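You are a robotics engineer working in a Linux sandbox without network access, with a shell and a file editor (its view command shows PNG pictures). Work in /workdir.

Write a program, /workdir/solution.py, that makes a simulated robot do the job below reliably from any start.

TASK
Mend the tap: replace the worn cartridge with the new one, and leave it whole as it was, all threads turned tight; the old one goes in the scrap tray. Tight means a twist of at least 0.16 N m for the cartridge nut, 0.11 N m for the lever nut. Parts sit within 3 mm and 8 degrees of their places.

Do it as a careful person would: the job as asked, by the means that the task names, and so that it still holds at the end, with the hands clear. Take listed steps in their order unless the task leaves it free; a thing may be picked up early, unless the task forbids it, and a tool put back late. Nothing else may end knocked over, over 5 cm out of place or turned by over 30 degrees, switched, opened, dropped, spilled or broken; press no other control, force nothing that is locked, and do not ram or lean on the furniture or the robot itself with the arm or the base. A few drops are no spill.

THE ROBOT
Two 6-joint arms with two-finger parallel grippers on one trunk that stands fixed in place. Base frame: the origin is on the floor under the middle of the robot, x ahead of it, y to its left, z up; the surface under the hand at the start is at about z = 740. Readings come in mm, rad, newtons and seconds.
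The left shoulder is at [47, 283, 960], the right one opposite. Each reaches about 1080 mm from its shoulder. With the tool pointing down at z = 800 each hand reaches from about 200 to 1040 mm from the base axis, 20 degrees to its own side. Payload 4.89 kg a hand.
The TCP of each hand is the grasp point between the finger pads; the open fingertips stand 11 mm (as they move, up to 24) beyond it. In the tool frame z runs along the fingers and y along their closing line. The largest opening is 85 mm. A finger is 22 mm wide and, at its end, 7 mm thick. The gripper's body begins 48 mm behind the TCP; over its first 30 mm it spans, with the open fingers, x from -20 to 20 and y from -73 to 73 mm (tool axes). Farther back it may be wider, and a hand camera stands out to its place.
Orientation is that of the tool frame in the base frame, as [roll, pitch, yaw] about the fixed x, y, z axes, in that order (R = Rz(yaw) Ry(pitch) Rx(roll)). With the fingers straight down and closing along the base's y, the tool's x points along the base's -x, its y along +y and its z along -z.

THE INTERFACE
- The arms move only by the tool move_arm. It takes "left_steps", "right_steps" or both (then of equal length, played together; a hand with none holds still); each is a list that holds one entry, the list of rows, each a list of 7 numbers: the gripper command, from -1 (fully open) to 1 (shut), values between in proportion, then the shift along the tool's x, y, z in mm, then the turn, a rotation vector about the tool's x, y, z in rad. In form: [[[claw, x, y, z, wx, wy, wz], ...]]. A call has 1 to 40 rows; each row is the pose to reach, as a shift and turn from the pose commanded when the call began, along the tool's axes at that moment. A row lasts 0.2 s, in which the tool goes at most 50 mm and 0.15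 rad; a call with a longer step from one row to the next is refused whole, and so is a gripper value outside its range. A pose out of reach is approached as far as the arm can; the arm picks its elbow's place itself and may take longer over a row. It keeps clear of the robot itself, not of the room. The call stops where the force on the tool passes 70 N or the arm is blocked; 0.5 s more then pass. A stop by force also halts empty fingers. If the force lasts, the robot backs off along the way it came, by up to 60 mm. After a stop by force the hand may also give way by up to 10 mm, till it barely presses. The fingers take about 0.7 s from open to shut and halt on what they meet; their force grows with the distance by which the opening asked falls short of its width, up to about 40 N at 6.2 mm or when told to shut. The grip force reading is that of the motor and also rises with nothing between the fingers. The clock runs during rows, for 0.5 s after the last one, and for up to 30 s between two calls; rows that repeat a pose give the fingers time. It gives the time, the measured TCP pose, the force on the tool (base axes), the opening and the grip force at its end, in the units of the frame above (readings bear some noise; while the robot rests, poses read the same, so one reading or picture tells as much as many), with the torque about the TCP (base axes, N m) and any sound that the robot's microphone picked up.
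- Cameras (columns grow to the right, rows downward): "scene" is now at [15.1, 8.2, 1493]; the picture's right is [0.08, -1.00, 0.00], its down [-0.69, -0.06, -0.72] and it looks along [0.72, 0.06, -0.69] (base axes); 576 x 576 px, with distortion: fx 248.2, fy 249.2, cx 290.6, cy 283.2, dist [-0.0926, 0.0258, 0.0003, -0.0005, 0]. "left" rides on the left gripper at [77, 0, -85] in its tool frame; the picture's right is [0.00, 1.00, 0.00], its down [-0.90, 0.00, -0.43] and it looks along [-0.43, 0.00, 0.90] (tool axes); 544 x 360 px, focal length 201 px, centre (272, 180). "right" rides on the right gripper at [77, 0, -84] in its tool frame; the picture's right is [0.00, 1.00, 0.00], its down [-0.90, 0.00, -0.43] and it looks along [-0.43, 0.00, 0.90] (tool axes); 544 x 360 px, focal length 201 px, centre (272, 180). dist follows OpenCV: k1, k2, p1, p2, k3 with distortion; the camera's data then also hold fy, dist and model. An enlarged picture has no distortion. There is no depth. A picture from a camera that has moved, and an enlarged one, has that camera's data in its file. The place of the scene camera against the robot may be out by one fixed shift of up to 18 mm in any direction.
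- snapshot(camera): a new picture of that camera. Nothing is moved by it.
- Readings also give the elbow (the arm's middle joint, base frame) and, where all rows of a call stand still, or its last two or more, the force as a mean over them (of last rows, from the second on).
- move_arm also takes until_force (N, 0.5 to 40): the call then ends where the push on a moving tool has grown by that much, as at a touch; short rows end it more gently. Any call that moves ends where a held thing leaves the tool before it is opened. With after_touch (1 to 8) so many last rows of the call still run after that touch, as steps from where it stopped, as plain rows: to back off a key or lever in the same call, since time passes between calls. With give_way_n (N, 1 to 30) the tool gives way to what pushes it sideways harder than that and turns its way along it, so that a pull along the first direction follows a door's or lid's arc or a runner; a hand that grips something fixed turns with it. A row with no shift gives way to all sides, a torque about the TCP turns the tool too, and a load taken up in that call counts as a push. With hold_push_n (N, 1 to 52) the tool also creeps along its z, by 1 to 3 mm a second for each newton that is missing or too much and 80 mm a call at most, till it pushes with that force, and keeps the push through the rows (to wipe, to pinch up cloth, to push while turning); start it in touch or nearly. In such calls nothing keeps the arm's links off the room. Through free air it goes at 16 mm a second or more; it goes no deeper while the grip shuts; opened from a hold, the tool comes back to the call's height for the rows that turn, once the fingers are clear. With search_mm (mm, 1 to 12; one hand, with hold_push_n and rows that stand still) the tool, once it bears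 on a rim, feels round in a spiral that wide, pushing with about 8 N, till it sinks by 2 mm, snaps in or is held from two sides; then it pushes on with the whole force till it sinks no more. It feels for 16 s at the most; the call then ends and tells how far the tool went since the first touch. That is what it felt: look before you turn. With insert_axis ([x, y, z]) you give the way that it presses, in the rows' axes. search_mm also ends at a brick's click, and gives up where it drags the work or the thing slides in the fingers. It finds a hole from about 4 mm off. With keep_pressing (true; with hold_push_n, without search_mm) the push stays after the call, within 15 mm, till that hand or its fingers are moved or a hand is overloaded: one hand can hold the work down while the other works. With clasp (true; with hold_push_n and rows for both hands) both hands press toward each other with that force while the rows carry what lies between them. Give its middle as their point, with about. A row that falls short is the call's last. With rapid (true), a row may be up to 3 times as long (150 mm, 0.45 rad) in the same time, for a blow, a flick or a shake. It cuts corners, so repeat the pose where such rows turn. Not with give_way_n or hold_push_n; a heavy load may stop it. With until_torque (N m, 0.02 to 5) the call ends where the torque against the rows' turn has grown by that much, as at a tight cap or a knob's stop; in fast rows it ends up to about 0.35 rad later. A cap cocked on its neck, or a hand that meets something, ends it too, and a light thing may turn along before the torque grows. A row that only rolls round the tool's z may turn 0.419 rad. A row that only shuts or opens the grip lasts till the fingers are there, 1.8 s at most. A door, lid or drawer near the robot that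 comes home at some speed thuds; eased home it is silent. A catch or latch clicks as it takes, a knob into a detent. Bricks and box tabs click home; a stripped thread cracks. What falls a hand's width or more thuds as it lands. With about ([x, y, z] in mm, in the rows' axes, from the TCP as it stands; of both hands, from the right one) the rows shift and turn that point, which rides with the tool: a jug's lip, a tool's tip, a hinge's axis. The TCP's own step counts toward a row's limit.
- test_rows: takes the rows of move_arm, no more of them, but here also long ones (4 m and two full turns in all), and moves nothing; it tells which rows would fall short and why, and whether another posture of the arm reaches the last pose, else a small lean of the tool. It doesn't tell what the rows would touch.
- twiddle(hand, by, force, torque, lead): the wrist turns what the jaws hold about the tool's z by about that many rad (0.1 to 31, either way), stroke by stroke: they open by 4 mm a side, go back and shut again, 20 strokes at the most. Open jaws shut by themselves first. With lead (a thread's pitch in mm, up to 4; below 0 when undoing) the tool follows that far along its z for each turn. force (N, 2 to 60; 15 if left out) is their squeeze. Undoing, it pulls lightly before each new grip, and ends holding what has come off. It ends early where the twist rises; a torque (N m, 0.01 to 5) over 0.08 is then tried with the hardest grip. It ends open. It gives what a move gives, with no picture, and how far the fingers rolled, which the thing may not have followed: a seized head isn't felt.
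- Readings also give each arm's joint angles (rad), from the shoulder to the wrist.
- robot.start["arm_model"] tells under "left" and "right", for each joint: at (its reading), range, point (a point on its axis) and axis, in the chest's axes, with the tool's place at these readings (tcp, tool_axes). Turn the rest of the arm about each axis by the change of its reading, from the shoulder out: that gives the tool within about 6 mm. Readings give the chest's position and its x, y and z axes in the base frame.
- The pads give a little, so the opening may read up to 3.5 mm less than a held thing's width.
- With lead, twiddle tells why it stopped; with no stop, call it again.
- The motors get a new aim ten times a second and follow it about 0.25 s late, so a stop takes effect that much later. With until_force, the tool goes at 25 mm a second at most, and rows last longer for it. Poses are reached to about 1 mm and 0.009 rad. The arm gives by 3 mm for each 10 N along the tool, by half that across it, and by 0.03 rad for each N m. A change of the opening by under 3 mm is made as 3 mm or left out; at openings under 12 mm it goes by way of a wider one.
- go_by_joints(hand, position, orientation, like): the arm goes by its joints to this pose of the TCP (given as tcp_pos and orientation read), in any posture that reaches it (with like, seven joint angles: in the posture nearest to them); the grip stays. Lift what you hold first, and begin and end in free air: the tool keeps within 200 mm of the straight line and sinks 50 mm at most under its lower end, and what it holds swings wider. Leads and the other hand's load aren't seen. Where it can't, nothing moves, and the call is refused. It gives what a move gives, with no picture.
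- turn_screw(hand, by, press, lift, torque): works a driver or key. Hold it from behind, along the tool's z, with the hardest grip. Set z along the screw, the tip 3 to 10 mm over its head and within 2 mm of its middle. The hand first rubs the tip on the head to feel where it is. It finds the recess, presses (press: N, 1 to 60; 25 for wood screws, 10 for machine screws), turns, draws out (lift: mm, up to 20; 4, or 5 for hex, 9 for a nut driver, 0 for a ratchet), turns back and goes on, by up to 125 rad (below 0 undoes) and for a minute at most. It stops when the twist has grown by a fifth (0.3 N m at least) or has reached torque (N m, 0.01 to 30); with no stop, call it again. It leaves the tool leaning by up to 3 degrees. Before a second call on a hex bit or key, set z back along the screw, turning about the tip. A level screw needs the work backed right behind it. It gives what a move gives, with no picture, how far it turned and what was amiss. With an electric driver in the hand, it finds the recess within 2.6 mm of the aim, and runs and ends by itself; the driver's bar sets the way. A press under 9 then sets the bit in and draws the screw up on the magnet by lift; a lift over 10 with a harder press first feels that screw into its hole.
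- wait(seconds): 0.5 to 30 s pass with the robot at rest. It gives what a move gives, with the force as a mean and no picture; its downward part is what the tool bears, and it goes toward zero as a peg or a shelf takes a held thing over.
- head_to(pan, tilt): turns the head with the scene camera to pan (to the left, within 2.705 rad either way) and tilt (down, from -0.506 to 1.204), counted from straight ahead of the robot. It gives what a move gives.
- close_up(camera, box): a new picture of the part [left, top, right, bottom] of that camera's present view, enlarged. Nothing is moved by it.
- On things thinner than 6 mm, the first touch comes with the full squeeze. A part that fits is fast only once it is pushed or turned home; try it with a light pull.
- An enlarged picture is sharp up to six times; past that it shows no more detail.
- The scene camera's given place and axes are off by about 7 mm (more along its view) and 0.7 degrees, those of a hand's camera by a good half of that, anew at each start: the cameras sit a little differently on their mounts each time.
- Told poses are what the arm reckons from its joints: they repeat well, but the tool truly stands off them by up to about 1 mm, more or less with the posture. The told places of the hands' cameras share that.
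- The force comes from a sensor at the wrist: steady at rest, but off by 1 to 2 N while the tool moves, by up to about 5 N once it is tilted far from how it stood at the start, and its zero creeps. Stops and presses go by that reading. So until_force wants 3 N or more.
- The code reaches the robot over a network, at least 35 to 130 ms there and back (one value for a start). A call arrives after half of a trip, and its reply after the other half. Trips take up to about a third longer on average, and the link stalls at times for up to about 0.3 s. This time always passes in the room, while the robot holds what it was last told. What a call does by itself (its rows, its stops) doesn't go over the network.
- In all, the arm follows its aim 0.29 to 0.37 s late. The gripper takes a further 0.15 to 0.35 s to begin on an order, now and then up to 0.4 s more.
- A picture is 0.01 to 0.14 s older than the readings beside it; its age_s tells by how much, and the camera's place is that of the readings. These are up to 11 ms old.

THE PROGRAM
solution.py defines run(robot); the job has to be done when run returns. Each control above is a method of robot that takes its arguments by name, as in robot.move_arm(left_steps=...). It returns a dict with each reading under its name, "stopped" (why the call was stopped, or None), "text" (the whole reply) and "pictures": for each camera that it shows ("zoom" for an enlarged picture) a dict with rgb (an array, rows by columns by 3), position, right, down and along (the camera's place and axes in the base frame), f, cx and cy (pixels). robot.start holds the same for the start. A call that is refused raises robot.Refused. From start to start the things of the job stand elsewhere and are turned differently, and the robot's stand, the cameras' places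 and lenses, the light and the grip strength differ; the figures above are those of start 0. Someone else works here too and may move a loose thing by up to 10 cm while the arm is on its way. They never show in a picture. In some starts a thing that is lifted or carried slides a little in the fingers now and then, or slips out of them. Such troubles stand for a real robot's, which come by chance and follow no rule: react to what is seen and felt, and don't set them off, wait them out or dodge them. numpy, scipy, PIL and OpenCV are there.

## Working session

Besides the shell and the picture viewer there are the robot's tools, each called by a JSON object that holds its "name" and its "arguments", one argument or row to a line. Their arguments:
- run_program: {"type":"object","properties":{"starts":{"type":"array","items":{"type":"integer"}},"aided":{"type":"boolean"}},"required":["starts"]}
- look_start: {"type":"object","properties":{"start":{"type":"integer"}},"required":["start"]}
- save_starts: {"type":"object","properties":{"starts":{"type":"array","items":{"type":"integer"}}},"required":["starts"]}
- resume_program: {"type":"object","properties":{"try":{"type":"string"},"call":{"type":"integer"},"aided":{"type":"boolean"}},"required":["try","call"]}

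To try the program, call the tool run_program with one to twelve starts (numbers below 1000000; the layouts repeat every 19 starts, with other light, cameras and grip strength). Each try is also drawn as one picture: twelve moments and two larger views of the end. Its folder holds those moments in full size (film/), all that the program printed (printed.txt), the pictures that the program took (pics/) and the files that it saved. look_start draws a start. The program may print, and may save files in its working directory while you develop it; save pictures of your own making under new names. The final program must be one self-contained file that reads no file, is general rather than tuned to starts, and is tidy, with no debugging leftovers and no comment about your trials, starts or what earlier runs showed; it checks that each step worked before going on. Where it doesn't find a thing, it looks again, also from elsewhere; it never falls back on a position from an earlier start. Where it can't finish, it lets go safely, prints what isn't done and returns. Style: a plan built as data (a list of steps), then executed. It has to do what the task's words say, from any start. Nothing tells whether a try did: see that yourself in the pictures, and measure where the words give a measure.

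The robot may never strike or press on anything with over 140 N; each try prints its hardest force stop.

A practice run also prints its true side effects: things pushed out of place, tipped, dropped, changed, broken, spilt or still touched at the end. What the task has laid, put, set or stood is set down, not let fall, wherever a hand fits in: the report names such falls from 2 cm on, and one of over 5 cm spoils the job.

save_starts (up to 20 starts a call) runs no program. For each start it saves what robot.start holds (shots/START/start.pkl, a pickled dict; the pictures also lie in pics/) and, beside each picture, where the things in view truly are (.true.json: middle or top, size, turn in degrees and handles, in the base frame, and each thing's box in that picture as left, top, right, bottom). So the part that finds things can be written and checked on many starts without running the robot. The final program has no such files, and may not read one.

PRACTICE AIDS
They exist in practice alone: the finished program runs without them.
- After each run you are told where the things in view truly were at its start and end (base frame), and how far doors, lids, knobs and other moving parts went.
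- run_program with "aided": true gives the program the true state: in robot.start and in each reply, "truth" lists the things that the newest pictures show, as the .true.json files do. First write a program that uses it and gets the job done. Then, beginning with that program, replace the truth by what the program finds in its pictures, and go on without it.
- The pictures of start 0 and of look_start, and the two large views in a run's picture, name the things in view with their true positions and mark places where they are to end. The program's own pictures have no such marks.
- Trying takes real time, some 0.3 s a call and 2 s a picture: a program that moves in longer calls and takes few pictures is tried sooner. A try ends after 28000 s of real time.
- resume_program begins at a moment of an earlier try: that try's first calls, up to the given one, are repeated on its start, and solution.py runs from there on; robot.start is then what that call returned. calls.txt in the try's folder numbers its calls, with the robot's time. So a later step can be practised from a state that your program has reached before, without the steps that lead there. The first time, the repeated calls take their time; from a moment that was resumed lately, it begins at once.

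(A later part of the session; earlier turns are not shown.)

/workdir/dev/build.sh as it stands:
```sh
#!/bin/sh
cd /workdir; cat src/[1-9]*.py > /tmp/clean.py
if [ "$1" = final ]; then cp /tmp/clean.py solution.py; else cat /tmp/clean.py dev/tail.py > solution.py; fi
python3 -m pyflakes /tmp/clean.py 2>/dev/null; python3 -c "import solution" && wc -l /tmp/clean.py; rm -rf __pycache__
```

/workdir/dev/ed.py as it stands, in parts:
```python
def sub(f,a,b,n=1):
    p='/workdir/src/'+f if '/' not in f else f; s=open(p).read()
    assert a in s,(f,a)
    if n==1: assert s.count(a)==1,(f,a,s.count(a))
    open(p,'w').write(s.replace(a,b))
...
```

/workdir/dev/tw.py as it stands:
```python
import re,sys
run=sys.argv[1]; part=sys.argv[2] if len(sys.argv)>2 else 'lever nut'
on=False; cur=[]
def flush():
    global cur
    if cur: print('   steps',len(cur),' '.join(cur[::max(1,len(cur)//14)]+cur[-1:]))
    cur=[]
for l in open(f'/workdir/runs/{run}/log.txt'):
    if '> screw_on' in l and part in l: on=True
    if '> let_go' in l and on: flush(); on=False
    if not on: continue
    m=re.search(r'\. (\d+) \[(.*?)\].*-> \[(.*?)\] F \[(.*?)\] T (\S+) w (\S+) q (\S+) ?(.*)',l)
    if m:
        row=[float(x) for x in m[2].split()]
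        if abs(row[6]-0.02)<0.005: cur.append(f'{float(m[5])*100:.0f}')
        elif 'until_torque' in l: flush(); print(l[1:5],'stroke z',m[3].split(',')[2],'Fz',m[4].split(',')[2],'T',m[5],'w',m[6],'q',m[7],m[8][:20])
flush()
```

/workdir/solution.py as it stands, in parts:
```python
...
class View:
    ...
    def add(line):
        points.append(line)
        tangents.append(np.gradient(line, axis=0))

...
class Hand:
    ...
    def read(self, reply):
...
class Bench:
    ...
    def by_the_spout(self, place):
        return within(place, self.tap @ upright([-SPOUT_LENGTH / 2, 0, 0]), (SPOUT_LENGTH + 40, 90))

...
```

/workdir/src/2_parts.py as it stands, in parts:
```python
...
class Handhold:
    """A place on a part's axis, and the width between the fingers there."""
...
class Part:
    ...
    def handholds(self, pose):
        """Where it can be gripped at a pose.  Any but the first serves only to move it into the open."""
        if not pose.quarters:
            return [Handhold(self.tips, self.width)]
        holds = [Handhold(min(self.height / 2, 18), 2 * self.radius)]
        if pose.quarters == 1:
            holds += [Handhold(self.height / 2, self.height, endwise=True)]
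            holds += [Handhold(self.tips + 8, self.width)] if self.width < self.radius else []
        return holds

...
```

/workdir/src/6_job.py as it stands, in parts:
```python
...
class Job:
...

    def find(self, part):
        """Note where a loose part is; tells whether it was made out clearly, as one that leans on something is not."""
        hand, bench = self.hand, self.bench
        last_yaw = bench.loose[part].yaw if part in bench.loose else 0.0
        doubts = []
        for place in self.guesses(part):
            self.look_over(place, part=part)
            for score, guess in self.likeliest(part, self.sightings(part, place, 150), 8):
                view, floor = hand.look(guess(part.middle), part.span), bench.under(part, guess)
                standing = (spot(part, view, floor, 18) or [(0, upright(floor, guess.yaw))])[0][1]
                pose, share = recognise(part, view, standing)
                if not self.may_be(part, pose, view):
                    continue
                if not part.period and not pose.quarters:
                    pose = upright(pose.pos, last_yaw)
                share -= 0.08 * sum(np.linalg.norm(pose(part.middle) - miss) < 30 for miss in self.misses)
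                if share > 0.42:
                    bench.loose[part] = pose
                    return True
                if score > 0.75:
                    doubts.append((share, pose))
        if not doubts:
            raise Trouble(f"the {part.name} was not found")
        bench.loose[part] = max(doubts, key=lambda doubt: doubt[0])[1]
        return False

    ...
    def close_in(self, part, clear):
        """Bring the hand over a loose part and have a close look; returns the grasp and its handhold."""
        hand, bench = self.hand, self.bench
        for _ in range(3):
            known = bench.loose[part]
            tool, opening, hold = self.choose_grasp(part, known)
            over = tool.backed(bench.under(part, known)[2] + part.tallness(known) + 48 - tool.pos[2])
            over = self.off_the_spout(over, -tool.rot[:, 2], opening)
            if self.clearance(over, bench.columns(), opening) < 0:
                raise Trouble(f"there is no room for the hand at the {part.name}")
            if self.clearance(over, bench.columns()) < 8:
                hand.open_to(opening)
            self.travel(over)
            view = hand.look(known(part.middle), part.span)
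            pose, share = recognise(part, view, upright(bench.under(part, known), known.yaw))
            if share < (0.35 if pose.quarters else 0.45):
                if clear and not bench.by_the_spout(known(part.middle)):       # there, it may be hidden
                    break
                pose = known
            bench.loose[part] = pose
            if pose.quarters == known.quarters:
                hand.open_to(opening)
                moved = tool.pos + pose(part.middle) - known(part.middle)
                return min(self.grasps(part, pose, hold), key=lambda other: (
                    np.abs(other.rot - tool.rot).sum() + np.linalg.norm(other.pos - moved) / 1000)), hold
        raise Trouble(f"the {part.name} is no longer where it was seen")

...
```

```bash
cd /workdir; sed -n 381,740p src/6_job.py
```

```text
            raise Trouble(f"the {part.name} slipped out of the fingers")
        if touched and hand.pose.pos[2] > tool.pos[2] + 4:
            hand.feel(tool.pos[2], 15)
        if not touched or hand.pose.pos[2] > tool.pos[2] + 22:
            hand.shift(30, 10)
            raise Trouble(f"the {part.name} did not come to stand where it should")

    def open_places(self):
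        """Free places for the held part within easy reach, the handiest first."""
        hand, columns = self.hand, self.bench.columns()
        for place in self.bench.free_places(self.part):
            if (110 < hand.spare_reach(stance(place + 225 * UP, hand.bearing(place))) < 420
                    and self.clearance(stance(place + 20 * UP), columns, FULL_OPENING) > 25):
                yield place

    def roomy(self, tool, columns):
        """Whether the hand has ample room at a pose: from the things round it, the trunk and the end of its reach."""
        from_trunk = np.linalg.norm(self.hand.wrist_joints(tool)[:, :2], axis=1).min()
        return (from_trunk > 280 and self.hand.can_take(tool.raised(40), 40)
                and self.clearance(tool, columns, self.width + 18) > 20)

    def lay_aside(self):
        part, columns = self.part, self.bench.columns()
        for place in self.open_places():
            tools = self.placings(place, self.bench.tap.yaw + ASKEW if part is LEVER else ROUND)
            tools = [tool for tool in tools if self.roomy(tool, columns)]
            if tools:
                self.set_down(self.best(tools, self.hand.pose.yaw, self.width + 18))
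                return self.let_go()
        raise Trouble(f"there is no room for the {part.name}")

    # -- parts that have fallen over

    def fallen_grasps(self, part, pose, hold):
        """The poses in which the tool can grip a fallen part by a handhold."""
        waists = pose([[0, aside, hold.z] for aside in ((0, -5, 5) if hold.endwise else [0])])
        yaws = ROUND if pose.quarters == 2 else pose.yaw + QUARTER * hold.endwise + np.array([0, np.pi])
        height, tips = waists[0, 2] - self.bench.under(part, pose)[2], fingertip(hold.width)
        return [stance(waist, yaw, pitch) @ upright([0, 0, min(6, height - 2 - 11 * abs(pitch)) - tips])
                for waist in waists for yaw in yaws for pitch in PITCHES]

    def tipping(self, part, place, yaw, quarters):
        """The quarter turns that tip a part upright: its pose, and the tool's before and after each.

        The fingertips sit in the corner between the side that it rests on and the one that it comes to rest on."""
        sense, steps = np.sign(quarters), []
        lean = LEANS[0] if sense > 0 else LEANS[1]
        for tipped in range(quarters, 0, -sense):
            back = part.radius if tipped == 2 else part.height / 2
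            tips = place + sense * (1.5 + 11 * np.cos(lean) - back) * heading(yaw) + (1.5 + 11 * abs(np.sin(lean))) * UP
            tool = stance(tips, yaw, lean) @ upright([0, 0, -fingertip(2 * part.radius)])
            pose = part.resting(place, yaw, tipped)
            steps.append((pose, tool, part.resting(place, yaw, tipped - sense) @ pose.inverse() @ tool))
        return steps

    def room_to_tip(self, quarters):
        """Where to set the held part down so that it can be tipped upright, and the quarter turns for that."""
        part, columns = self.part, self.bench.columns()
        for place in self.open_places():
            for yaw in self.hand.bearing(place) + np.array([0, 0.4, -0.4, 2.55, -2.55, 0.8, -0.8]):
                steps = self.tipping(part, place, yaw, quarters)
                landing = steps[0][0] @ self.held.inverse()
                if all(self.roomy(tool, columns) for tool in (landing, *steps[0][1:], *steps[-1][1:])):
                    return landing, steps
        raise Trouble(f"there is no room to turn the {part.name} over")

    def stand_up(self, part, tool):
        """Carry a fallen part, gripped with the tool at a pose, into the open and tip it upright.

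        Between two quarter turns the loosened fingers keep it from rolling away."""
        hand, pose, width = self.hand, self.bench.loose[part], self.width
        quarters = 2 if pose.quarters == 2 else round(np.cos(tool.yaw - pose.yaw))
        self.take(part, hand.pose.inverse() @ part.resting(self.bench.under(part, pose), tool.yaw, quarters))
        self.lift_out()
        landing, steps = self.room_to_tip(quarters)
        self.set_down(landing)
        for pose, before, after in steps:
            hand.open_to(width + 8)
            hand.shift(3)
            hand.move(before.backed(4))
            self.reach_round(part, before)
            self.grip(part, width)
            self.take(part, hand.pose.inverse() @ pose)
            self.lift(40)
            self.set_down(after)
        self.let_go()

    # -- taking the tap apart

    def grip_on_tap(self, part, tool):
        hand, bench = self.hand, self.bench
        self.travel(tool.backed(bench.top + 40 - tool.pos[2]))
        hand.open_to(part.width + 14)
        hand.move(tool.backed(part.height - part.tips + 8), 10)
        try:
            self.reach_round(part, tool)
            self.grip(part)
        except Trouble:
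            if part in bench.loose:     # it fell over the tap, but not back on to it
                bench.fitted.remove(part)
            raise
        self.take(part, hand.pose.inverse() @ bench.seat(part))

    def wound(self, part, sense):
        """The grasp of a nut on the tap that leaves the wrist a full stroke in one sense."""
        tool = self.grasps(part, self.bench.seat(part))[0]
        return stance(tool.pos, self.hand.bearing(tool.pos) - sense * WRIST_SWING)

    def grip_again(self, part, sense, z=None):
        """Let go of a nut, wind the wrist back and grip it again, at a height if one is given."""
        hand = self.hand
        hand.open_to(part.width + 12)
        hand.spin(-sense * hand.room_to_spin(-sense))
        if z is not None:
            hand.shift(z - hand.aim.pos[2])
        self.grip(part)

    def unscrew(self, part):
        hand = self.hand
        self.grip_on_tap(part, self.wound(part, 1))
        for _ in range(12):
            hand.spin(hand.room_to_spin(1), part.lead)
            load = hand.force[2]
            hand.shift(2.5)
            if load - hand.force[2] < 2.5:
                return
            hand.shift(-2.5)
            self.grip_again(part, 1)
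        raise Trouble(f"the {part.name} does not come off its thread")

    def pull_off(self, part):
        bench = self.bench
        self.grip_on_tap(part, self.best(self.grasps(part, bench.seat(part)), bench.tap.yaw, part.width + 14, part))
        self.lift(20, 2)

    def take_off(self, part):
        """End with a part of the tap in the hand, wherever it is now."""
        if part in self.bench.fitted:
            self.unscrew(part) if part.lead else self.pull_off(part)
            self.lift(self.bench.top + 15 - (self.hand.pose @ self.held).pos[2], 5)
        elif self.part is not part:
            self.pick_up(part)

    def remove(self, part):
        self.take_off(part)
        self.lay_aside()

    def scrap(self, part):
        hand, bench = self.hand, self.bench
        if part in bench.loose and part not in bench.fitted:
            self.find(part)
        if not bench.in_tray(part):
            self.take_off(part)
            self.find_tray()
            floor = bench.tray.pos + TRAY_FLOOR * UP
            self.set_down(self.best(self.placings(floor), hand.bearing(floor), part.width + 18, headroom=60))
            self.let_go()
        self.find_tray()
        if not bench.in_tray(part):
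            raise Trouble(f"the {part.name} is not in the tray")

    # -- putting it together

    def bring(self, part):
        """Carry a part, held squarely, to just above the tap; returns the tool's pose at its seat."""
        hand, bench = self.hand, self.bench
        seat = bench.seat(part)
        for _ in range(6):
            if self.part is not part:
                self.pick_up(part)
            if part.lead:
                yaws = [self.wound(part, -1).yaw - (hand.pose.yaw - (hand.pose @ self.held).yaw)]
            else:
                yaws = seat.yaw + np.arange(0, 2 * np.pi - 0.1, part.period or QUARTER)
            tools = [tool for tool in self.placings(seat.pos, yaws, [0])
                     if tool.rot[2, 2] < -np.cos(0.05) and hand.can_take(tool)]
            if tools:
                tool = self.best(tools, (seat @ self.held.inverse()).yaw, part.width)
                self.travel(tool.raised(bench.top + 12 - seat.pos[2]))
                _, share, shift = self.see_held(self.gripped[0])
                if shift < (1.2 if part is NEW else 0.7) and share > 0.7 * self.gripped[1]:
                    return tool
            self.lay_aside()
        raise Trouble(f"the {part.name} keeps sliding in the fingers")

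    def lower(self, part, tool):
        """Lower the held part on to the tap, feeling for the way in."""
        hand = self.hand
        rise = hand.pose.pos[2] - tool.pos[2]
        force, swivel = (part.push, 0.05) if part is LEVER else (4, 0)      # its square socket binds on the stem
        for k, (radius, angle) in enumerate(NUDGES):
            hand.move(stance(tool.pos + radius * heading(angle) + rise * UP, tool.yaw + swivel * (0, 1, -1)[k % 3]))
            hand.feel(tool.pos[2] - 6, force)
            rise = hand.pose.pos[2] - tool.pos[2]
            if not self.holds():
                raise Trouble(f"the {part.name} slipped out of the fingers")
            if rise < part.entry + 2.2:
                return
            hand.shift(3)
            rise += 3
        self.lift(self.bench.top + 15 - (hand.pose @ self.held).pos[2], 5)
        self.lay_aside()
        raise Trouble(f"the {part.name} does not go on")

    def press(self, z, force):
        """Push down with a force, towards a height; returns how far above that the hand stopped."""
        hand = self.hand
        load = hand.force[2]
        hand.feel(z - 12, min(force, 20), 1.5)
        while hand.force[2] - load < force and hand.aim.pos[2] > z - 30:
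            hand.shift(-3)
        rest = hand.pose.pos[2] - z
        hand.shift(0.9 * (hand.pose.pos[2] - hand.aim.pos[2]))
        return rest

    def screw_on(self, part, z):
        """Run a nut down and tighten it; z is the tool's height at its seat.

        The later strokes grip it higher, so that the fingertips do not rub on what lies under it."""
        hand, tries = self.hand, 0
        hand.shift(-1)
        for _ in range(12):
            if hand.spin(-hand.room_to_spin(-1), part.lead, 0.145, until_torque=0.35 * part.twist):
                tries += 1
                if self.tighten(part):
                    return
                if tries == 3:
                    break
            self.grip_again(part, -1, z + 2.5)
        raise Trouble(f"the {part.name} does not get tight")

    def tighten(self, part):
        """Turn a nut on in small steps, for as long as it resists; tells whether it got tight."""
        hand = self.hand
        hand.open_to(part.width + 12)
        if hand.room_to_spin(-1) < 1.5:
            hand.spin(1.5)
        zero, twists = hand.twist, [0.0, 0.0]
        self.grip(part)
        for step in range(60):
            hand.spin(-0.022)
            twists.append(hand.twist - zero)
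            if np.mean(twists[-3:]) > part.twist:
                return True
            if step > 12 and max(twists[-10:]) < 0.3 * part.twist:
                break
        return False

    def check_seat(self, part, force=5):
        """Press on a fitted part's top with the fingertips, and make sure that it is at its height."""
        hand, seat = self.hand, self.bench.seat(part)
        z = seat.pos[2] + part.height + fingertip(part.crown)
        hand.open_to(part.crown)
        rest = self.press(z, force)
        hand.shift(self.bench.top + 15 + fingertip(0) - hand.aim.pos[2], 10)
        if abs(rest) > 2:
            raise Trouble(f"the {part.name} is not home")

    def fit(self, part):
        if part in self.bench.fitted:       # an attempt has failed and left it there
            self.remove(part)
        tool = self.bring(part)
        self.lower(part, tool)
        if part.lead:
            self.screw_on(part, tool.pos[2])
        elif part is not DOME:              # the smooth dome would slide between the pads: it is pressed from above
            self.press(tool.pos[2], part.push)
        self.let_go()
        self.check_seat(part, part.push if part is DOME else 5)

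    def lever_is_straight(self):
        hand, seat = self.hand, self.bench.seat(LEVER)
        for swing in (0.3, 1.9, -1.3):
            self.travel(stance(seat.pos + 110 * UP, hand.bearing(seat.pos) + swing))
            dots = find_dots(hand.look(seat(DOTS.mean(0)), 40), seat.pos[2])
            if dots and abs(wrap(dots[2].yaw - seat.yaw)) < np.radians(6.5):
                return True
        return False

    def fit_lever(self):
        self.fit(LEVER)
        if not self.lever_is_straight():
            raise Trouble("the lever does not point the way it did")

    def secure_lever(self):
        """Screw on the lever nut.  After a failed attempt the lever is first put on afresh."""
        fitted = self.bench.fitted
        if LEVER_NUT in fitted:
            self.remove(LEVER_NUT)
            self.remove(LEVER)
        if LEVER not in fitted or not self.lever_is_straight():
            self.fit_lever()
        self.fit(LEVER_NUT)
        if not self.lever_is_straight():
            raise Trouble("the lever has turned with its nut")

    def withdraw(self):
        if self.part is not None:
            self.lay_aside()
        self.hand.open_to(FULL_OPENING)
        self.look_out(*LOOKOUTS[0])

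    def take_stock(self):
        """After trouble: find out whether the hand still holds its part, and leave that on the tap if it is still there."""
        hand, bench, part = self.hand, self.bench, self.part
        if part is None:
            return
        hand.open_to(hand.opening)
        pose = hand.pose @ self.held
        if not self.holds():
            self.let_go(60)
            bench.leave(part, pose)
        elif self.over_tap() and pose.pos[2] < bench.top:
            hand.feel(hand.pose.pos[2] - pose.pos[2] + bench.seat(part).pos[2])
            self.let_go()


PLAN = [
    ("find the tap", Job.find_tap),
    ("measure the tap", Job.measure_tap),
    ("find the new cartridge", Job.find, NEW),
    ("find the scrap tray", Job.find_tray),
    ("unscrew the lever nut", Job.remove, LEVER_NUT),
    ("lift off the lever", Job.remove, LEVER),
    ("pull off the dome cover", Job.remove, DOME),
    ("unscrew the cartridge nut", Job.remove, CARTRIDGE_NUT),
    ("put the worn cartridge in the scrap tray", Job.scrap, WORN),
    ("push in the new cartridge", Job.fit, NEW),
    ("screw the cartridge nut tight", Job.fit, CARTRIDGE_NUT),
    ("press on the dome cover", Job.fit, DOME),
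    ("put on the lever", Job.fit, LEVER),
    ("screw the lever nut tight", Job.secure_lever),
]


def carry_out(job, words, action, *arguments):
    """Do a step, trying again after trouble; tells whether it worked."""
    for _ in range(8):
        try:
            action(job, *arguments)
            return True
        except (Trouble, job.hand.robot.Refused) as trouble:
            print(f"{words}: {trouble}")
            job.take_stock()
    return False


def run(robot):
    job = Job(robot)
    done = 0
    while done < len(PLAN) and carry_out(job, *PLAN[done]):
        done += 1
    carry_out(job, "take the hand away", Job.withdraw)
    print("Not done: " + "; ".join(step[0] for step in PLAN[done:]) if PLAN[done:] else "The tap is mended.")
```

```bash
cd /workdir/dev; python3 - <<'EOF'
from ed import *
sub('2_parts.py' if False else '2_parts.py', "            holds += [Handhold(self.tips + 8, self.width)] if self.width < self.radius else []\n",
"            if self.width < self.radius:        # a square stem, which may lie rolled on to a corner\n                holds += [Handhold(self.tips + 8, 1.2 * self.width)]\n")
EOF
cd ..; grep -n "rolled on" -A2 src/2_parts.py; cat dev/mkres.sh; cat dev/ed.py; ls runs | tail -12; grep -n "TROUBLE\|recognise\|choose_grasp =" runs/049_start146/log.txt | cut -c1-230 | head -50
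```

```text
58:            if self.width < self.radius:        # a square stem, which may lie rolled on to a corner
59-                holds += [Handhold(self.tips + 8, 1.2 * self.width)]
60-        return holds
#!/bin/sh
cd /workdir; dev/build.sh >/dev/null; cat dev/exp_resume.py >> solution.py; echo "CASES = $1" >> solution.py
def sub(f,a,b,n=1):
    p='/workdir/src/'+f if '/' not in f else f; s=open(p).read()
    assert a in s,(f,a)
    if n==1: assert s.count(a)==1,(f,a,s.count(a))
    open(p,'w').write(s.replace(a,b))
def cut(f,a,b,new):
    p='/workdir/src/'+f if '/' not in f else f; s=open(p).read(); i=s.index(a); j=s.index(b,i) if b else len(s)
    open(p,'w').write(s[:i]+new+s[j:])
042_start146
042_start147
042_start148
042_start149
043_start142
044_start144
045_start146
046_start147
047_start149
048_start144
049_start146
050_start108
20:[  32 1167.6]     < recognise lever V32 P([729.61 247.76 740.1 ] y-169.2 t0.0) = [P([728.84 247.67 740.1 ] y-169.1 t0.0),0.53] TRUE@1168 c[764.0, 255.0, 755.0] z[740.0, 770.0] y101.0 tilt4
24:[  32 1167.6]     < choose_grasp = [P([734.17 253.04 769.77] y-134.7 t34.4),55.70,Handhold(z=4, width=46.7, endwise=False)] TRUE@1168 c[764.0, 255.0, 755.0] z[740.0, 770.0] y101.0 tilt4
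29:[  36 1175.3]     < recognise lever V36 P([728.84 247.67 740.1 ] y-169.1 t0.0) = [P([727.76 245.96 740.1 ] y-167.8 t0.0),0.33] TRUE@1175 c[764.0, 255.0, 755.0] z[740.0, 770.0] y101.0 tilt4
30:[  36 1175.3]     ! TROUBLE close_in the lever is no longer where it was seen
31:[  36 1175.3]    ! TROUBLE pick_up the lever is no longer where it was seen
32:[  36 1175.3]   ! TROUBLE bring the lever is no longer where it was seen
33:[  36 1175.3]  ! TROUBLE fit the lever is no longer where it was seen
45:[  42 1184.2]     < recognise lever V42 P([729.48 247.86 740.1 ] y-169.0 t0.0) = [P([728.87 247.8  740.1 ] y-169.3 t0.0),0.48] TRUE@1184 c[764.0, 255.0, 755.0] z[740.0, 770.0] y101.0 tilt4
55:[  69 1195.0]     < recognise lever V69 P([729.69 247.58 740.1 ] y-169.1 t0.0) = [P([728.97 247.62 740.1 ] y-169.3 t0.0),0.47] TRUE@1195 c[764.0, 255.0, 755.0] z[740.0, 770.0] y101.0 tilt4
70:[ 119 1212.1]     < recognise lever V119 P([729.83 248.09 740.1 ] y-169.3 t0.0) = [P([729.11 247.88 740.1 ] y-169.0 t0.0),0.53] TRUE@1212 c[764.0, 255.0, 755.0] z[740.0, 770.0] y101.0 tilt4
74:[ 119 1212.1]     < choose_grasp = [P([734.43 253.27 769.77] y-134.7 t34.4),55.70,Handhold(z=4, width=46.7, endwise=False)] TRUE@1212 c[764.0, 255.0, 755.0] z[740.0, 770.0] y101.0 tilt4
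79:[ 123 1219.8]     < recognise lever V123 P([729.11 247.88 740.1 ] y-169.0 t0.0) = [P([727.87 247.05 740.1 ] y-168.7 t0.0),0.26] TRUE@1220 c[764.0, 255.0, 755.0] z[740.0, 770.0] y101.0 tilt4
80:[ 123 1219.8]     ! TROUBLE close_in the lever is no longer where it was seen
81:[ 123 1219.8]    ! TROUBLE pick_up the lever is no longer where it was seen
82:[ 123 1219.8]   ! TROUBLE bring the lever is no longer where it was seen
83:[ 123 1219.8]  ! TROUBLE fit the lever is no longer where it was seen
95:[ 129 1228.7]     < recognise lever V129 P([729.51 247.86 740.1 ] y-169.3 t0.0) = [P([728.83 247.65 740.1 ] y-168.9 t0.0),0.52] TRUE@1229 c[764.0, 255.0, 755.0] z[740.0, 770.0] y101.0 tilt4
105:[ 156 1239.5]     < recognise lever V156 P([729.77 247.51 740.1 ] y-168.0 t0.0) = [P([729.01 248.2  740.1 ] y-169.2 t0.0),0.60] TRUE@1240 c[764.0, 255.0, 755.0] z[740.0, 770.0] y101.0 tilt4
109:[ 156 1239.5]     < choose_grasp = [P([734.34 253.57 769.77] y-134.8 t34.4),55.70,Handhold(z=4, width=46.7, endwise=False)] TRUE@1240 c[764.0, 255.0, 755.0] z[740.0, 770.0] y101.0 tilt4
114:[ 160 1247.2]     < recognise lever V160 P([729.01 248.2  740.1 ] y-169.2 t0.0) = [P([727.77 246.33 740.1 ] y-168.9 t0.0),0.21] TRUE@1247 c[764.0, 255.0, 755.0] z[740.0, 770.0] y101.0 tilt4
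115:[ 160 1247.2]     ! TROUBLE close_in the lever is no longer where it was seen
116:[ 160 1247.2]    ! TROUBLE pick_up the lever is no longer where it was seen
117:[ 160 1247.2]   ! TROUBLE bring the lever is no longer where it was seen
118:[ 160 1247.2]  ! TROUBLE fit the lever is no longer where it was seen
132:[ 166 1256.1]       < recognise lever V166 P([729.58 247.61 740.1 ] y-168.9 t0.0) = [P([729.2  247.47 740.1 ] y-168.8 t0.0),0.51] TRUE@1256 c[764.0, 255.0, 755.0] z[740.0, 770.0] y101.0 tilt4
142:[ 193 1266.9]       < recognise lever V193 P([729.76 247.43 740.1 ] y-168.3 t0.0) = [P([728.99 247.8  740.1 ] y-169.0 t0.0),0.52] TRUE@1267 c[764.0, 255.0, 755.0] z[740.0, 770.0] y101.0 tilt4
157:[ 243 1284.0]       < recognise lever V243 P([729.71 248.08 740.1 ] y-169.5 t0.0) = [P([729.13 247.7  740.1 ] y-168.9 t0.0),0.55] TRUE@1284 c[764.0, 255.0, 755.0] z[740.0, 770.0] y101.0 tilt4
175:[ 276 1302.0]       < recognise lever V276 P([728.67 248.22 740.1 ] y-169.3 t0.0) = [P([728.49 247.95 740.1 ] y-168.9 t0.0),0.75] TRUE@1302 c[764.0, 255.0, 755.0] z[740.0, 770.0] y101.0 tilt4
179:[ 276 1302.0]       < choose_grasp = [P([733.8  253.35 769.77] y-134.5 t34.4),55.70,Handhold(z=4, width=46.7, endwise=False)] TRUE@1302 c[764.0, 255.0, 755.0] z[740.0, 770.0] y101.0 tilt4
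184:[ 280 1309.7]       < recognise lever V280 P([728.49 247.95 740.1 ] y-168.9 t0.0) = [P([728.8  248.58 740.1 ] y-169.3 t0.0),0.28] TRUE@1310 c[764.0, 255.0, 755.0] z[740.0, 770.0] y101.0 tilt4
185:[ 280 1309.7]       ! TROUBLE close_in the lever is no longer where it was seen
186:[ 280 1309.7]      ! TROUBLE pick_up the lever is no longer where it was seen
187:[ 280 1309.7]     ! TROUBLE bring the lever is no longer where it was seen
188:[ 280 1309.7]    ! TROUBLE fit the lever is no longer where it was seen
189:[ 280 1309.7]   ! TROUBLE fit_lever the lever is no longer where it was seen
190:[ 280 1309.7]  ! TROUBLE secure_lever the lever is no longer where it was seen
204:[ 286 1318.6]       < recognise lever V286 P([729.71 247.51 740.1 ] y-168.8 t0.0) = [P([729.02 247.58 740.1 ] y-168.9 t0.0),0.50] TRUE@1319 c[764.0, 255.0, 755.0] z[740.0, 770.0] y101.0 tilt4
214:[ 313 1329.5]       < recognise lever V313 P([729.69 247.29 740.1 ] y-168.1 t0.0) = [P([728.92 247.67 740.1 ] y-169.0 t0.0),0.54] TRUE@1330 c[764.0, 255.0, 755.0] z[740.0, 770.0] y101.0 tilt4
229:[ 363 1346.7]       < recognise lever V363 P([729.66 247.66 740.1 ] y-169.2 t0.0) = [P([729.12 247.53 740.1 ] y-169.0 t0.0),0.60] TRUE@1347 c[764.0, 255.0, 755.0] z[740.0, 770.0] y101.0 tilt4
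247:[ 396 1364.8]       < recognise lever V396 P([728.8  247.57 740.1 ] y-168.6 t0.0) = [P([728.55 247.83 740.1 ] y-169.0 t0.0),0.70] TRUE@1365 c[764.0, 255.0, 755.0] z[740.0, 770.0] y101.0 tilt4
252:[ 400 1367.9]       < recognise lever V400 P([729.39 249.01 740.1 ] y-168.6 t0.0) = [P([729.21 248.92 740.1 ] y-168.8 t0.0),0.56] TRUE@1368 c[764.0, 255.0, 755.0] z[740.0, 770.0] y101.0 tilt4
260:[ 403 1372.6]       < choose_grasp = [P([733.87 253.22 769.77] y-134.6 t34.4),55.70,Handhold(z=4, width=46.7, endwise=False)] TRUE@1373 c[764.0, 255.0, 755.0] z[740.0, 770.0] y101.0 tilt4
265:[ 407 1381.3]       < recognise lever V407 P([728.55 247.83 740.1 ] y-169.0 t0.0) = [P([727.96 247.66 740.1 ] y-169.2 t0.0),0.26] TRUE@1381 c[764.0, 255.0, 755.0] z[740.0, 770.0] y101.0 tilt4
298:[ 425 1410.7]       < recognise lever V425 P([719.98 359.04 740.1 ] y-35.0 t0.0) = [P([720.14 359.2  740.1 ] y-34.2 t0.0),0.82] TRUE@1411 c[691.0, 380.0, 751.0] z[740.0, 762.0] y-125.0 tilt0
302:[ 425 1410.7]       < choose_grasp = [P([720.14 359.2  765.51] y-34.2 t0.0),66.70,Handhold(z=4, width=46.7, endwise=False)] TRUE@1411 c[691.0, 380.0, 751.0] z[740.0, 762.0] y-125.0 tilt0
306:[ 428 1414.0]       < recognise lever V428 P([720.14 359.2  740.1 ] y-34.2 t0.0) = [P([720.4  359.63 740.1 ] y-34.6 t0.0),0.73] TRUE@1414 c[691.0, 380.0, 751.0] z[740.0, 762.0] y-125.0 tilt0
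365:[ 459 1460.9]      < recognise lever nut V459 P([832.36 393.11 740.1 ] y-0.0 t0.0) = [P([833.17 393.38 740.1 ] y-0.0 t0.0),0.92] TRUE@1461 c[833.0, 394.0, 747.0] z[740.0, 755.0] y58.0 tilt0
369:[ 459 1460.9]      < choose_grasp = [P([833.17 393.38 766.01] y-0.0 t0.0),43.70,Handhold(z=2, width=23.7, endwise=False)] TRUE@1461 c[833.0, 394.0, 747.0] z[740.0, 755.0] y58.0 tilt0
373:[ 462 1465.1]      < recognise lever nut V462 P([833.17 393.38 740.1 ] y-45.1 t0.0) = [P([833.49 393.64 740.1 ] y-45.1 t0.0),0.85] TRUE@1465 c[833.0, 394.0, 747.0] z[740.0, 755.0] y58.0 tilt0
```

```bash
cd /workdir/dev; python3 - <<'EOF'
from ed import *
sub('6_job.py', """    def find(self, part):
""", """    def misses_at(self, place):
        return sum(np.linalg.norm(place - miss) < 30 for miss in self.misses)

    def find(self, part):
""")
sub('6_job.py', "share -= 0.08 * sum(np.linalg.norm(pose(part.middle) - miss) < 30 for miss in self.misses)", "share -= 0.08 * self.misses_at(pose(part.middle))")
sub('6_job.py', """                if clear and not bench.by_the_spout(known(part.middle)):       # there, it may be hidden
                    break
""", """                may_be_hidden = bench.by_the_spout(known(part.middle)) or self.misses_at(known(part.middle)) > 1
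                if clear and not may_be_hidden:
                    break
""")
EOF
cd ..; cat dev/exp_resume.py; dev/mkres.sh "[('/workdir/runs/042_start144/v0422.pkl',8,9),('/workdir/runs/042_start146/v0809.pkl',12,14)]"; ls runs/042_start146/*.pkl | tail -5; tail -3 solution.py; head -5 runs/049_start146/log.txt | cut -c1-200
```

```text
# ======== resume harness ========
import glob as _g
_P = {p.name: p for p in (LEVER_NUT, LEVER, DOME, CARTRIDGE_NUT, WORN, NEW)}
def run(robot):
    now = robot.start; r = Rec(robot)
    r.start = pickle.load(open(sorted(_g.glob('/workdir/shots/*/start.pkl'))[0], 'rb'))
    p, first, last = min(((pickle.load(open(f, 'rb')), a, b) for f, a, b in CASES), key=lambda c: np.linalg.norm(np.array(c[0]['position']) - Pose(np.array(now['left_tcp_pos']), Rotation.from_euler('xyz', now['left_orientation']).as_matrix())(c[0]['mount'][0])))
    job = Job(r); hand, B, b = job.hand, job.bench, p['bench']
    hand.read(now); hand.aim = hand.pose
    hand.gain, hand.bias, hand.error, hand.mount = p['gain'], p['bias'], p['error'], Pose(*p['mount'])
    B.level = p['level']; B.tap = Pose(**b['tap']); B.tray = Pose(**b['tray']); B.fitted = [_P[n] for n in b['fitted']]
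    B.loose = {_P[k]: Pose(**q) for k, q in b['loose'].items()}; B.bare = np.unpackbits(b['bare'])[:201 * 201].reshape(201, 201) > 0
    hand.lens = hand.look(); B.note(hand.lens)
    if first == 7: B.fitted.append(CARTRIDGE_NUT)
    try:
        for step in PLAN[first:last]: print(step[0], carry_out(job, *step))
    except Exception:
        log(traceback.format_exc()); print(traceback.format_exc()[-600:])
runs/042_start146/v1165.pkl
runs/042_start146/v1166.pkl
runs/042_start146/v1169.pkl
runs/042_start146/v1170.pkl
runs/042_start146/v1174.pkl
    except Exception:
        log(traceback.format_exc()); print(traceback.format_exc()[-600:])
CASES = [('/workdir/runs/042_start144/v0422.pkl',8,9),('/workdir/runs/042_start146/v0809.pkl',12,14)]
[   1    0.0] MOVED mixer lever [-50.02  55.58 -12.1 ] tilt 4 yaw 101.0 tcp [850.  198.7 980.8]
[   1    0.0] > fit  lever
[   1    0.0]  > bring  lever
[   1    0.0]   > pick_up  lever
[   2 1151.7]    . 2 [-1.  0.  0.  0.  0.  0.  0.]  -> [850.0, 198.8, 980.9] F [0.0, -0.6, 0.2] T -0.01 w 84.8 q 0.108  
```

{"name": "resume_program", "arguments": {
  "try": "042_start144",
  "call": 422,
  "aided": true
}}

```text
start 144: the program ran to its end; ended at 891 s after 218 calls; force stops 0; side effects: none; picture: runs/051_start144/film.png
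truly, at the start (base frame, mm): new cartridge middle [912.0, 0.0, 778.0], turned -59.0 degrees; mixer lever middle [764.0, 150.0, 898.0], turned -90.0 degrees; dome cover middle [800.0, 150.0, 870.0], turned -90.0 degrees; lever nut middle [800.0, 150.0, 916.0], turned -90.0 degrees; scrap top [810.0, -130.0, 744.0], turned -90.0 degrees
truly, at the end (base frame, mm): new cartridge middle [912.0, 0.0, 778.0], turned -59.0 degrees; dome cover middle [671.0, -10.0, 754.0], turned -89.0 degrees; worn cartridge middle [804.0, -128.0, 782.0], turned -31.0 degrees; scrap top [810.0, -130.0, 744.0], turned -90.0 degrees; scrap tray middle [810.0, -130.0, 754.0], turned -90.0 degrees
put the worn cartridge in the scrap tray True
```

{"name": "resume_program", "arguments": {
  "try": "042_start146",
  "call": 809,
  "aided": true
}}

```text
start 146: the program ran to its end; ended at 1470 s after 213 calls; force stops 0; side effects: none; picture: runs/052_start146/film.png
truly, at the start (base frame, mm): new cartridge middle [957.0, 122.0, 778.0], turned -23.0 degrees; mixer lever middle [814.0, 200.0, 898.0], turned -90.0 degrees; dome cover middle [850.0, 200.0, 870.0], turned -90.0 degrees; lever nut middle [850.0, 200.0, 916.0], turned -90.0 degrees; scrap top [700.0, 109.0, 744.0], turned 35.0 degrees
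truly, at the end (base frame, mm): new cartridge middle [851.0, 200.0, 880.0], turned -1.0 degrees; mixer lever middle [815.0, 201.0, 898.0], turned -92.0 degrees; dome cover middle [850.0, 200.0, 870.0], turned -41.0 degrees; lever nut middle [850.0, 200.0, 916.0], turned -147.0 degrees; worn cartridge middle [700.0, 109.0, 782.0], turned 165.0 degrees; scrap top [700.0, 109.0, 744.0], turned 35.0 degrees; scrap tray middle [700.0, 109.0, 754.0], turned 35.0 degrees
put on the lever: the lever is no longer where it was seen
put on the lever True
screw the lever nut tight True
```

```bash
cd /workdir; dev/build.sh final; awk 'length>125{print FILENAME": "FNR": "length}' solution.py; python3 - <<'EOF'
import ast,re,collections
s=open('/workdir/solution.py').read(); t=ast.parse(s)
words=collections.Counter(re.findall(r'[A-Za-z_][A-Za-z_0-9]*',s))
names=set()
for n in ast.walk(t):
    if isinstance(n,(ast.FunctionDef,ast.ClassDef)): names.add(n.name)
    if isinstance(n,ast.Name) and isinstance(n.ctx,ast.Store): names.add(n.id)
    if isinstance(n,ast.Attribute) and isinstance(n.ctx,ast.Store): names.add(n.attr)
print([n for n in names if words[n]<2])
print([l for l in s.splitlines() if re.search(r'\.text\b|truth|open\(|pickle|print\(|trial|debug|TODO',l)])
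EOF
grep -n "\.text" dev/tail.py | head
```

```text
1576 /tmp/clean.py
['run', '__matmul__', '__call__']
['        self.text = reply["text"]', '            print(f"{words}: {trouble}")', '    print("Not done: " + "; ".join(step[0] for step in PLAN[done:]) if PLAN[done:] else "The tap is mended.")']
```

```bash
cd /workdir/dev; python3 - <<'EOF'
from ed import *
sub('4_hand.py', '        self.text = reply["text"]\n', '')
EOF
cd ..; dev/build.sh final; python3 -m pyflakes solution.py; cp solution.py dev/solution_053.py; rm -rf src_053; cp -r src src_053; tail -12 solution.py
```

```text
1575 /tmp/clean.py
            print(f"{words}: {trouble}")
            job.take_stock()
    return False


def run(robot):
    job = Job(robot)
    done = 0
    while done < len(PLAN) and carry_out(job, *PLAN[done]):
        done += 1
    carry_out(job, "take the hand away", Job.withdraw)
    print("Not done: " + "; ".join(step[0] for step in PLAN[done:]) if PLAN[done:] else "The tap is mended.")
python3.13: No module named pyflakes
```

{"name": "run_program", "arguments": {
  "starts": [150,151,152,153,154,155,156,157,158,159,160,161],
  "aided": false
}}

```text
start 150: the program ran to its end; ended at 905 s after 478 calls; force stops 0; side effects: none; picture: runs/053_start150/film.png
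truly, at the start (base frame, mm): new cartridge middle [535.0, 75.0, 778.0], turned -135.0 degrees; mixer lever middle [714.0, 100.0, 898.0], turned -90.0 degrees; dome cover middle [750.0, 100.0, 870.0], turned -90.0 degrees; lever nut middle [750.0, 100.0, 916.0], turned -90.0 degrees; scrap top [760.0, -180.0, 744.0], turned -90.0 degrees; scrap tray middle [760.0, -180.0, 754.0], turned -90.0 degrees
truly, at the end (base frame, mm): new cartridge middle [750.0, 100.0, 880.0], turned 179.0 degrees; mixer lever middle [715.0, 100.0, 898.0], turned -91.0 degrees; dome cover middle [750.0, 100.0, 870.0], turned -90.0 degrees; lever nut middle [750.0, 100.0, 916.0], turned 158.0 degrees; worn cartridge middle [761.0, -180.0, 782.0], turned -120.0 degrees; scrap top [760.0, -180.0, 744.0], turned -90.0 degrees
lift off the lever: the hand was stopped on its way
screw the cartridge nut tight: the hand was stopped on its way
screw the cartridge nut tight: the cartridge nut slipped out of the fingers
The tap is mended.

start 151: the program ran to its end; ended at 826 s after 450 calls; force stops 0; side effects: none; picture: runs/053_start151/film.png
truly, at the start (base frame, mm): new cartridge middle [626.0, -90.0, 778.0], turned 85.0 degrees; mixer lever middle [664.0, 100.0, 898.0], turned -90.0 degrees; dome cover middle [700.0, 100.0, 870.0], turned -90.0 degrees; lever nut middle [700.0, 100.0, 916.0], turned -90.0 degrees; scrap top [710.0, -180.0, 744.0], turned -90.0 degrees; scrap tray middle [710.0, -180.0, 754.0], turned -90.0 degrees
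truly, at the end (base frame, mm): new cartridge middle [700.0, 100.0, 880.0], turned 89.0 degrees; mixer lever middle [665.0, 100.0, 898.0], turned -91.0 degrees; dome cover middle [700.0, 100.0, 870.0], turned -90.0 degrees; lever nut middle [700.0, 100.0, 916.0], turned 159.0 degrees; worn cartridge middle [711.0, -181.0, 782.0], turned -120.0 degrees; scrap top [710.0, -180.0, 744.0], turned -90.0 degrees
The tap is mended.

start 152: the program ran to its end; ended at 838 s after 435 calls; force stops 0; side effects: none; picture: runs/053_start152/film.png
truly, at the start (base frame, mm): new cartridge middle [614.0, 80.0, 778.0], turned 179.0 degrees; mixer lever middle [714.0, 150.0, 898.0], turned -90.0 degrees; dome cover middle [750.0, 150.0, 870.0], turned -90.0 degrees; lever nut middle [750.0, 150.0, 916.0], turned -90.0 degrees; scrap top [760.0, -130.0, 744.0], turned -90.0 degrees
truly, at the end (base frame, mm): new cartridge middle [750.0, 150.0, 880.0], turned 179.0 degrees; mixer lever middle [715.0, 149.0, 898.0], turned -90.0 degrees; dome cover middle [750.0, 150.0, 870.0], turned -90.0 degrees; lever nut middle [750.0, 150.0, 916.0], turned 161.0 degrees; worn cartridge middle [759.0, -131.0, 782.0], turned -120.0 degrees; scrap top [760.0, -130.0, 744.0], turned -90.0 degrees
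The tap is mended.

start 153: the program ran to its end; ended at 927 s after 487 calls; force stops 0; side effects: none; picture: runs/053_start153/film.png
truly, at the start (base frame, mm): new cartridge middle [923.0, 191.0, 778.0], turned 88.0 degrees; mixer lever middle [764.0, 250.0, 898.0], turned -90.0 degrees; dome cover middle [800.0, 250.0, 870.0], turned -90.0 degrees; lever nut middle [800.0, 250.0, 916.0], turned -90.0 degrees; scrap top [810.0, -30.0, 744.0], turned -90.0 degrees
truly, at the end (base frame, mm): new cartridge middle [801.0, 250.0, 880.0], turned 89.0 degrees; mixer lever middle [765.0, 251.0, 898.0], turned -92.0 degrees; dome cover middle [800.0, 250.0, 870.0], turned -90.0 degrees; lever nut middle [800.0, 250.0, 916.0], turned -8.0 degrees; worn cartridge middle [808.0, -31.0, 782.0], turned -105.0 degrees; scrap top [810.0, -30.0, 744.0], turned -90.0 degrees
lift off the lever: the hand was stopped on its way
The tap is mended.

start 154: the program ran to its end; ended at 827 s after 433 calls; force stops 0; side effects: none; picture: runs/053_start154/film.png
truly, at the start (base frame, mm): new cartridge middle [516.0, 96.0, 778.0], turned 103.0 degrees; mixer lever middle [614.0, 50.0, 898.0], turned -90.0 degrees; dome cover middle [650.0, 50.0, 870.0], turned -90.0 degrees; lever nut middle [650.0, 50.0, 916.0], turned -90.0 degrees; scrap top [569.0, -122.0, 744.0], turned 136.0 degrees; scrap tray middle [569.0, -122.0, 754.0], turned 136.0 degrees
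truly, at the end (base frame, mm): new cartridge middle [651.0, 50.0, 880.0], turned 89.0 degrees; mixer lever middle [615.0, 50.0, 898.0], turned -91.0 degrees; dome cover middle [650.0, 50.0, 870.0], turned -90.0 degrees; lever nut middle [650.0, 50.0, 916.0], turned 153.0 degrees; worn cartridge middle [568.0, -120.0, 782.0], turned -120.0 degrees; scrap top [569.0, -122.0, 744.0], turned 136.0 degrees
The tap is mended.

start 155: the program ran to its end; ended at 837 s after 452 calls; force stops 0; side effects: none; picture: runs/053_start155/film.png
truly, at the start (base frame, mm): new cartridge middle [808.0, 1.0, 778.0], turned -121.0 degrees; mixer lever middle [664.0, 50.0, 898.0], turned -90.0 degrees; dome cover middle [700.0, 50.0, 870.0], turned -90.0 degrees; lever nut middle [700.0, 50.0, 916.0], turned -90.0 degrees; scrap top [710.0, -230.0, 744.0], turned -90.0 degrees
truly, at the end (base frame, mm): new cartridge middle [700.0, 50.0, 880.0], turned -90.0 degrees; mixer lever middle [665.0, 50.0, 898.0], turned -91.0 degrees; dome cover middle [700.0, 50.0, 870.0], turned -90.0 degrees; lever nut middle [700.0, 50.0, 916.0], turned 154.0 degrees; worn cartridge middle [708.0, -229.0, 782.0], turned -120.0 degrees; scrap top [710.0, -230.0, 744.0], turned -90.0 degrees
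The tap is mended.

start 156: the program ran to its end; ended at 1147 s after 1208 calls; force stops 0; side effects: none; picture: runs/053_start156/film.png
truly, at the start (base frame, mm): new cartridge middle [668.0, 55.0, 778.0], turned 171.0 degrees; mixer lever middle [814.0, 200.0, 898.0], turned -90.0 degrees; dome cover middle [850.0, 200.0, 870.0], turned -90.0 degrees; lever nut middle [850.0, 200.0, 916.0], turned -90.0 degrees; scrap top [834.0, -3.0, 744.0], turned -170.0 degrees
truly, at the end (base frame, mm): new cartridge middle [850.0, 200.0, 880.0], turned -180.0 degrees; mixer lever middle [862.0, 364.0, 751.0], turned 156.0 degrees; dome cover middle [850.0, 200.0, 870.0], turned -90.0 degrees; lever nut middle [830.0, 390.0, 747.0], turned 45.0 degrees; worn cartridge middle [836.0, -4.0, 782.0], turned -105.0 degrees; scrap top [834.0, -3.0, 744.0], turned -170.0 degrees
screw the cartridge nut tight: the cartridge nut is no longer where it was seen
screw the cartridge nut tight: the hand was stopped on its way
screw the cartridge nut tight: the hand was stopped on its way
put on the lever: the hand was stopped on its way
put on the lever: the lever was not found
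put on the lever: the lever was not found
put on the lever: the lever was not found
put on the lever: the lever was not found
put on the lever: the lever was not found
put on the lever: the lever was not found
put on the lever: the lever was not found
Not done: put on the lever; screw the lever nut tight

start 157: the program ran to its end; ended at 898 s after 486 calls; force stops 0; side effects: none; picture: runs/053_start157/film.png
truly, at the start (base frame, mm): new cartridge middle [523.0, -99.0, 778.0], turned -71.0 degrees; mixer lever middle [664.0, 50.0, 898.0], turned -90.0 degrees; dome cover middle [700.0, 50.0, 870.0], turned -90.0 degrees; lever nut middle [700.0, 50.0, 916.0], turned -90.0 degrees; scrap top [710.0, -230.0, 744.0], turned -90.0 degrees; scrap tray middle [710.0, -230.0, 754.0], turned -90.0 degrees
truly, at the end (base frame, mm): new cartridge middle [700.0, 49.0, 880.0], turned -91.0 degrees; mixer lever middle [665.0, 51.0, 898.0], turned -92.0 degrees; dome cover middle [700.0, 50.0, 870.0], turned -90.0 degrees; lever nut middle [700.0, 50.0, 916.0], turned 142.0 degrees; worn cartridge middle [708.0, -228.0, 782.0], turned -120.0 degrees; scrap top [710.0, -230.0, 744.0], turned -90.0 degrees
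unscrew the lever nut: the hand was stopped on its way
put on the lever: the lever is no longer where it was seen
The tap is mended.

start 158: the program ran to its end; ended at 794 s after 423 calls; force stops 0; side effects: none; picture: runs/053_start158/film.png
truly, at the start (base frame, mm): new cartridge middle [577.0, -135.0, 778.0], turned -43.0 degrees; mixer lever middle [664.0, 50.0, 898.0], turned -90.0 degrees; dome cover middle [700.0, 50.0, 870.0], turned -90.0 degrees; lever nut middle [700.0, 50.0, 916.0], turned -90.0 degrees; scrap top [744.0, -117.0, 744.0], turned -170.0 degrees
truly, at the end (base frame, mm): new cartridge middle [700.0, 50.0, 880.0], turned 1.0 degrees; mixer lever middle [665.0, 50.0, 898.0], turned -90.0 degrees; dome cover middle [700.0, 50.0, 870.0], turned -90.0 degrees; lever nut middle [700.0, 50.0, 916.0], turned 155.0 degrees; worn cartridge middle [745.0, -117.0, 782.0], turned -120.0 degrees; scrap top [744.0, -117.0, 744.0], turned -170.0 degrees
press on the dome cover: the dome cover is no longer where it was seen
The tap is mended.

start 159: the program ran to its end; ended at 867 s after 457 calls; force stops 0; side effects: none; picture: runs/053_start159/film.png
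truly, at the start (base frame, mm): new cartridge middle [817.0, -22.0, 778.0], turned 78.0 degrees; mixer lever middle [714.0, 150.0, 898.0], turned -90.0 degrees; dome cover middle [750.0, 150.0, 870.0], turned -90.0 degrees; lever nut middle [750.0, 150.0, 916.0], turned -90.0 degrees; scrap top [651.0, -95.0, 744.0], turned -73.0 degrees
truly, at the end (base frame, mm): new cartridge middle [750.0, 150.0, 880.0], turned 88.0 degrees; mixer lever middle [715.0, 150.0, 898.0], turned -91.0 degrees; dome cover middle [750.0, 150.0, 870.0], turned -90.0 degrees; lever nut middle [750.0, 150.0, 916.0], turned 165.0 degrees; worn cartridge middle [651.0, -93.0, 782.0], turned -120.0 degrees; scrap top [651.0, -95.0, 744.0], turned -73.0 degrees
lift off the lever: the hand was stopped on its way
The tap is mended.

start 160: the program ran to its end; ended at 838 s after 425 calls; force stops 0; side effects: none; picture: runs/053_start160/film.png
truly, at the start (base frame, mm): new cartridge middle [507.0, 7.0, 778.0], turned 53.0 degrees; mixer lever middle [614.0, 200.0, 898.0], turned -90.0 degrees; dome cover middle [650.0, 200.0, 870.0], turned -90.0 degrees; lever nut middle [650.0, 200.0, 916.0], turned -90.0 degrees; scrap top [660.0, -80.0, 744.0], turned -90.0 degrees
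truly, at the end (base frame, mm): new cartridge middle [650.0, 200.0, 880.0], turned 92.0 degrees; mixer lever middle [615.0, 200.0, 898.0], turned -90.0 degrees; dome cover middle [650.0, 200.0, 870.0], turned -90.0 degrees; lever nut middle [650.0, 200.0, 916.0], turned 165.0 degrees; worn cartridge middle [661.0, -80.0, 782.0], turned -121.0 degrees; scrap top [660.0, -80.0, 744.0], turned -90.0 degrees
The tap is mended.

start 161: the program ran to its end; ended at 845 s after 445 calls; force stops 0; side effects: none; picture: runs/053_start161/film.png
truly, at the start (base frame, mm): new cartridge middle [578.0, -97.0, 778.0], turned -39.0 degrees; mixer lever middle [714.0, 50.0, 898.0], turned -90.0 degrees; dome cover middle [750.0, 50.0, 870.0], turned -90.0 degrees; lever nut middle [750.0, 50.0, 916.0], turned -90.0 degrees; scrap top [760.0, -230.0, 744.0], turned -90.0 degrees
truly, at the end (base frame, mm): new cartridge middle [750.0, 49.0, 880.0], turned 1.0 degrees; mixer lever middle [715.0, 49.0, 898.0], turned -89.0 degrees; dome cover middle [750.0, 50.0, 870.0], turned -90.0 degrees; lever nut middle [750.0, 50.0, 916.0], turned 159.0 degrees; worn cartridge middle [756.0, -229.0, 782.0], turned -120.0 degrees; scrap top [760.0, -230.0, 744.0], turned -90.0 degrees
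The tap is mended.
```

```bash
cd /workdir; ls runs/053_start156 runs/053_start156/film; ls runs/053_start156/pics | wc -l; grep -n "stop" runs/053_start156/calls.txt | cut -c1-220 | tail -30; python3 dev/tw.py runs/053_start150 2>&1 | tail
```

```text
runs/053_start156:
calls.txt
film
film.png
pics
printed.txt
solution.py

runs/053_start156/film:
00_0s.png
01_36s.png
02_87s.png
03_130s.png
04_185s.png
05_262s.png
06_404s.png
07_564s.png
08_701s.png
09_825s.png
10_1019s.png
11_1147s.png
1412
Traceback (most recent call last):
  File "/workdir/dev/tw.py", line 8, in <module>
    for l in open(f'/workdir/runs/{run}/log.txt'):
             ~~~~^^^^^^^^^^^^^^^^^^^^^^^^^^^^^^^^
FileNotFoundError: [Errno 2] No such file or directory: '/workdir/runs/runs/053_start150/log.txt'
```

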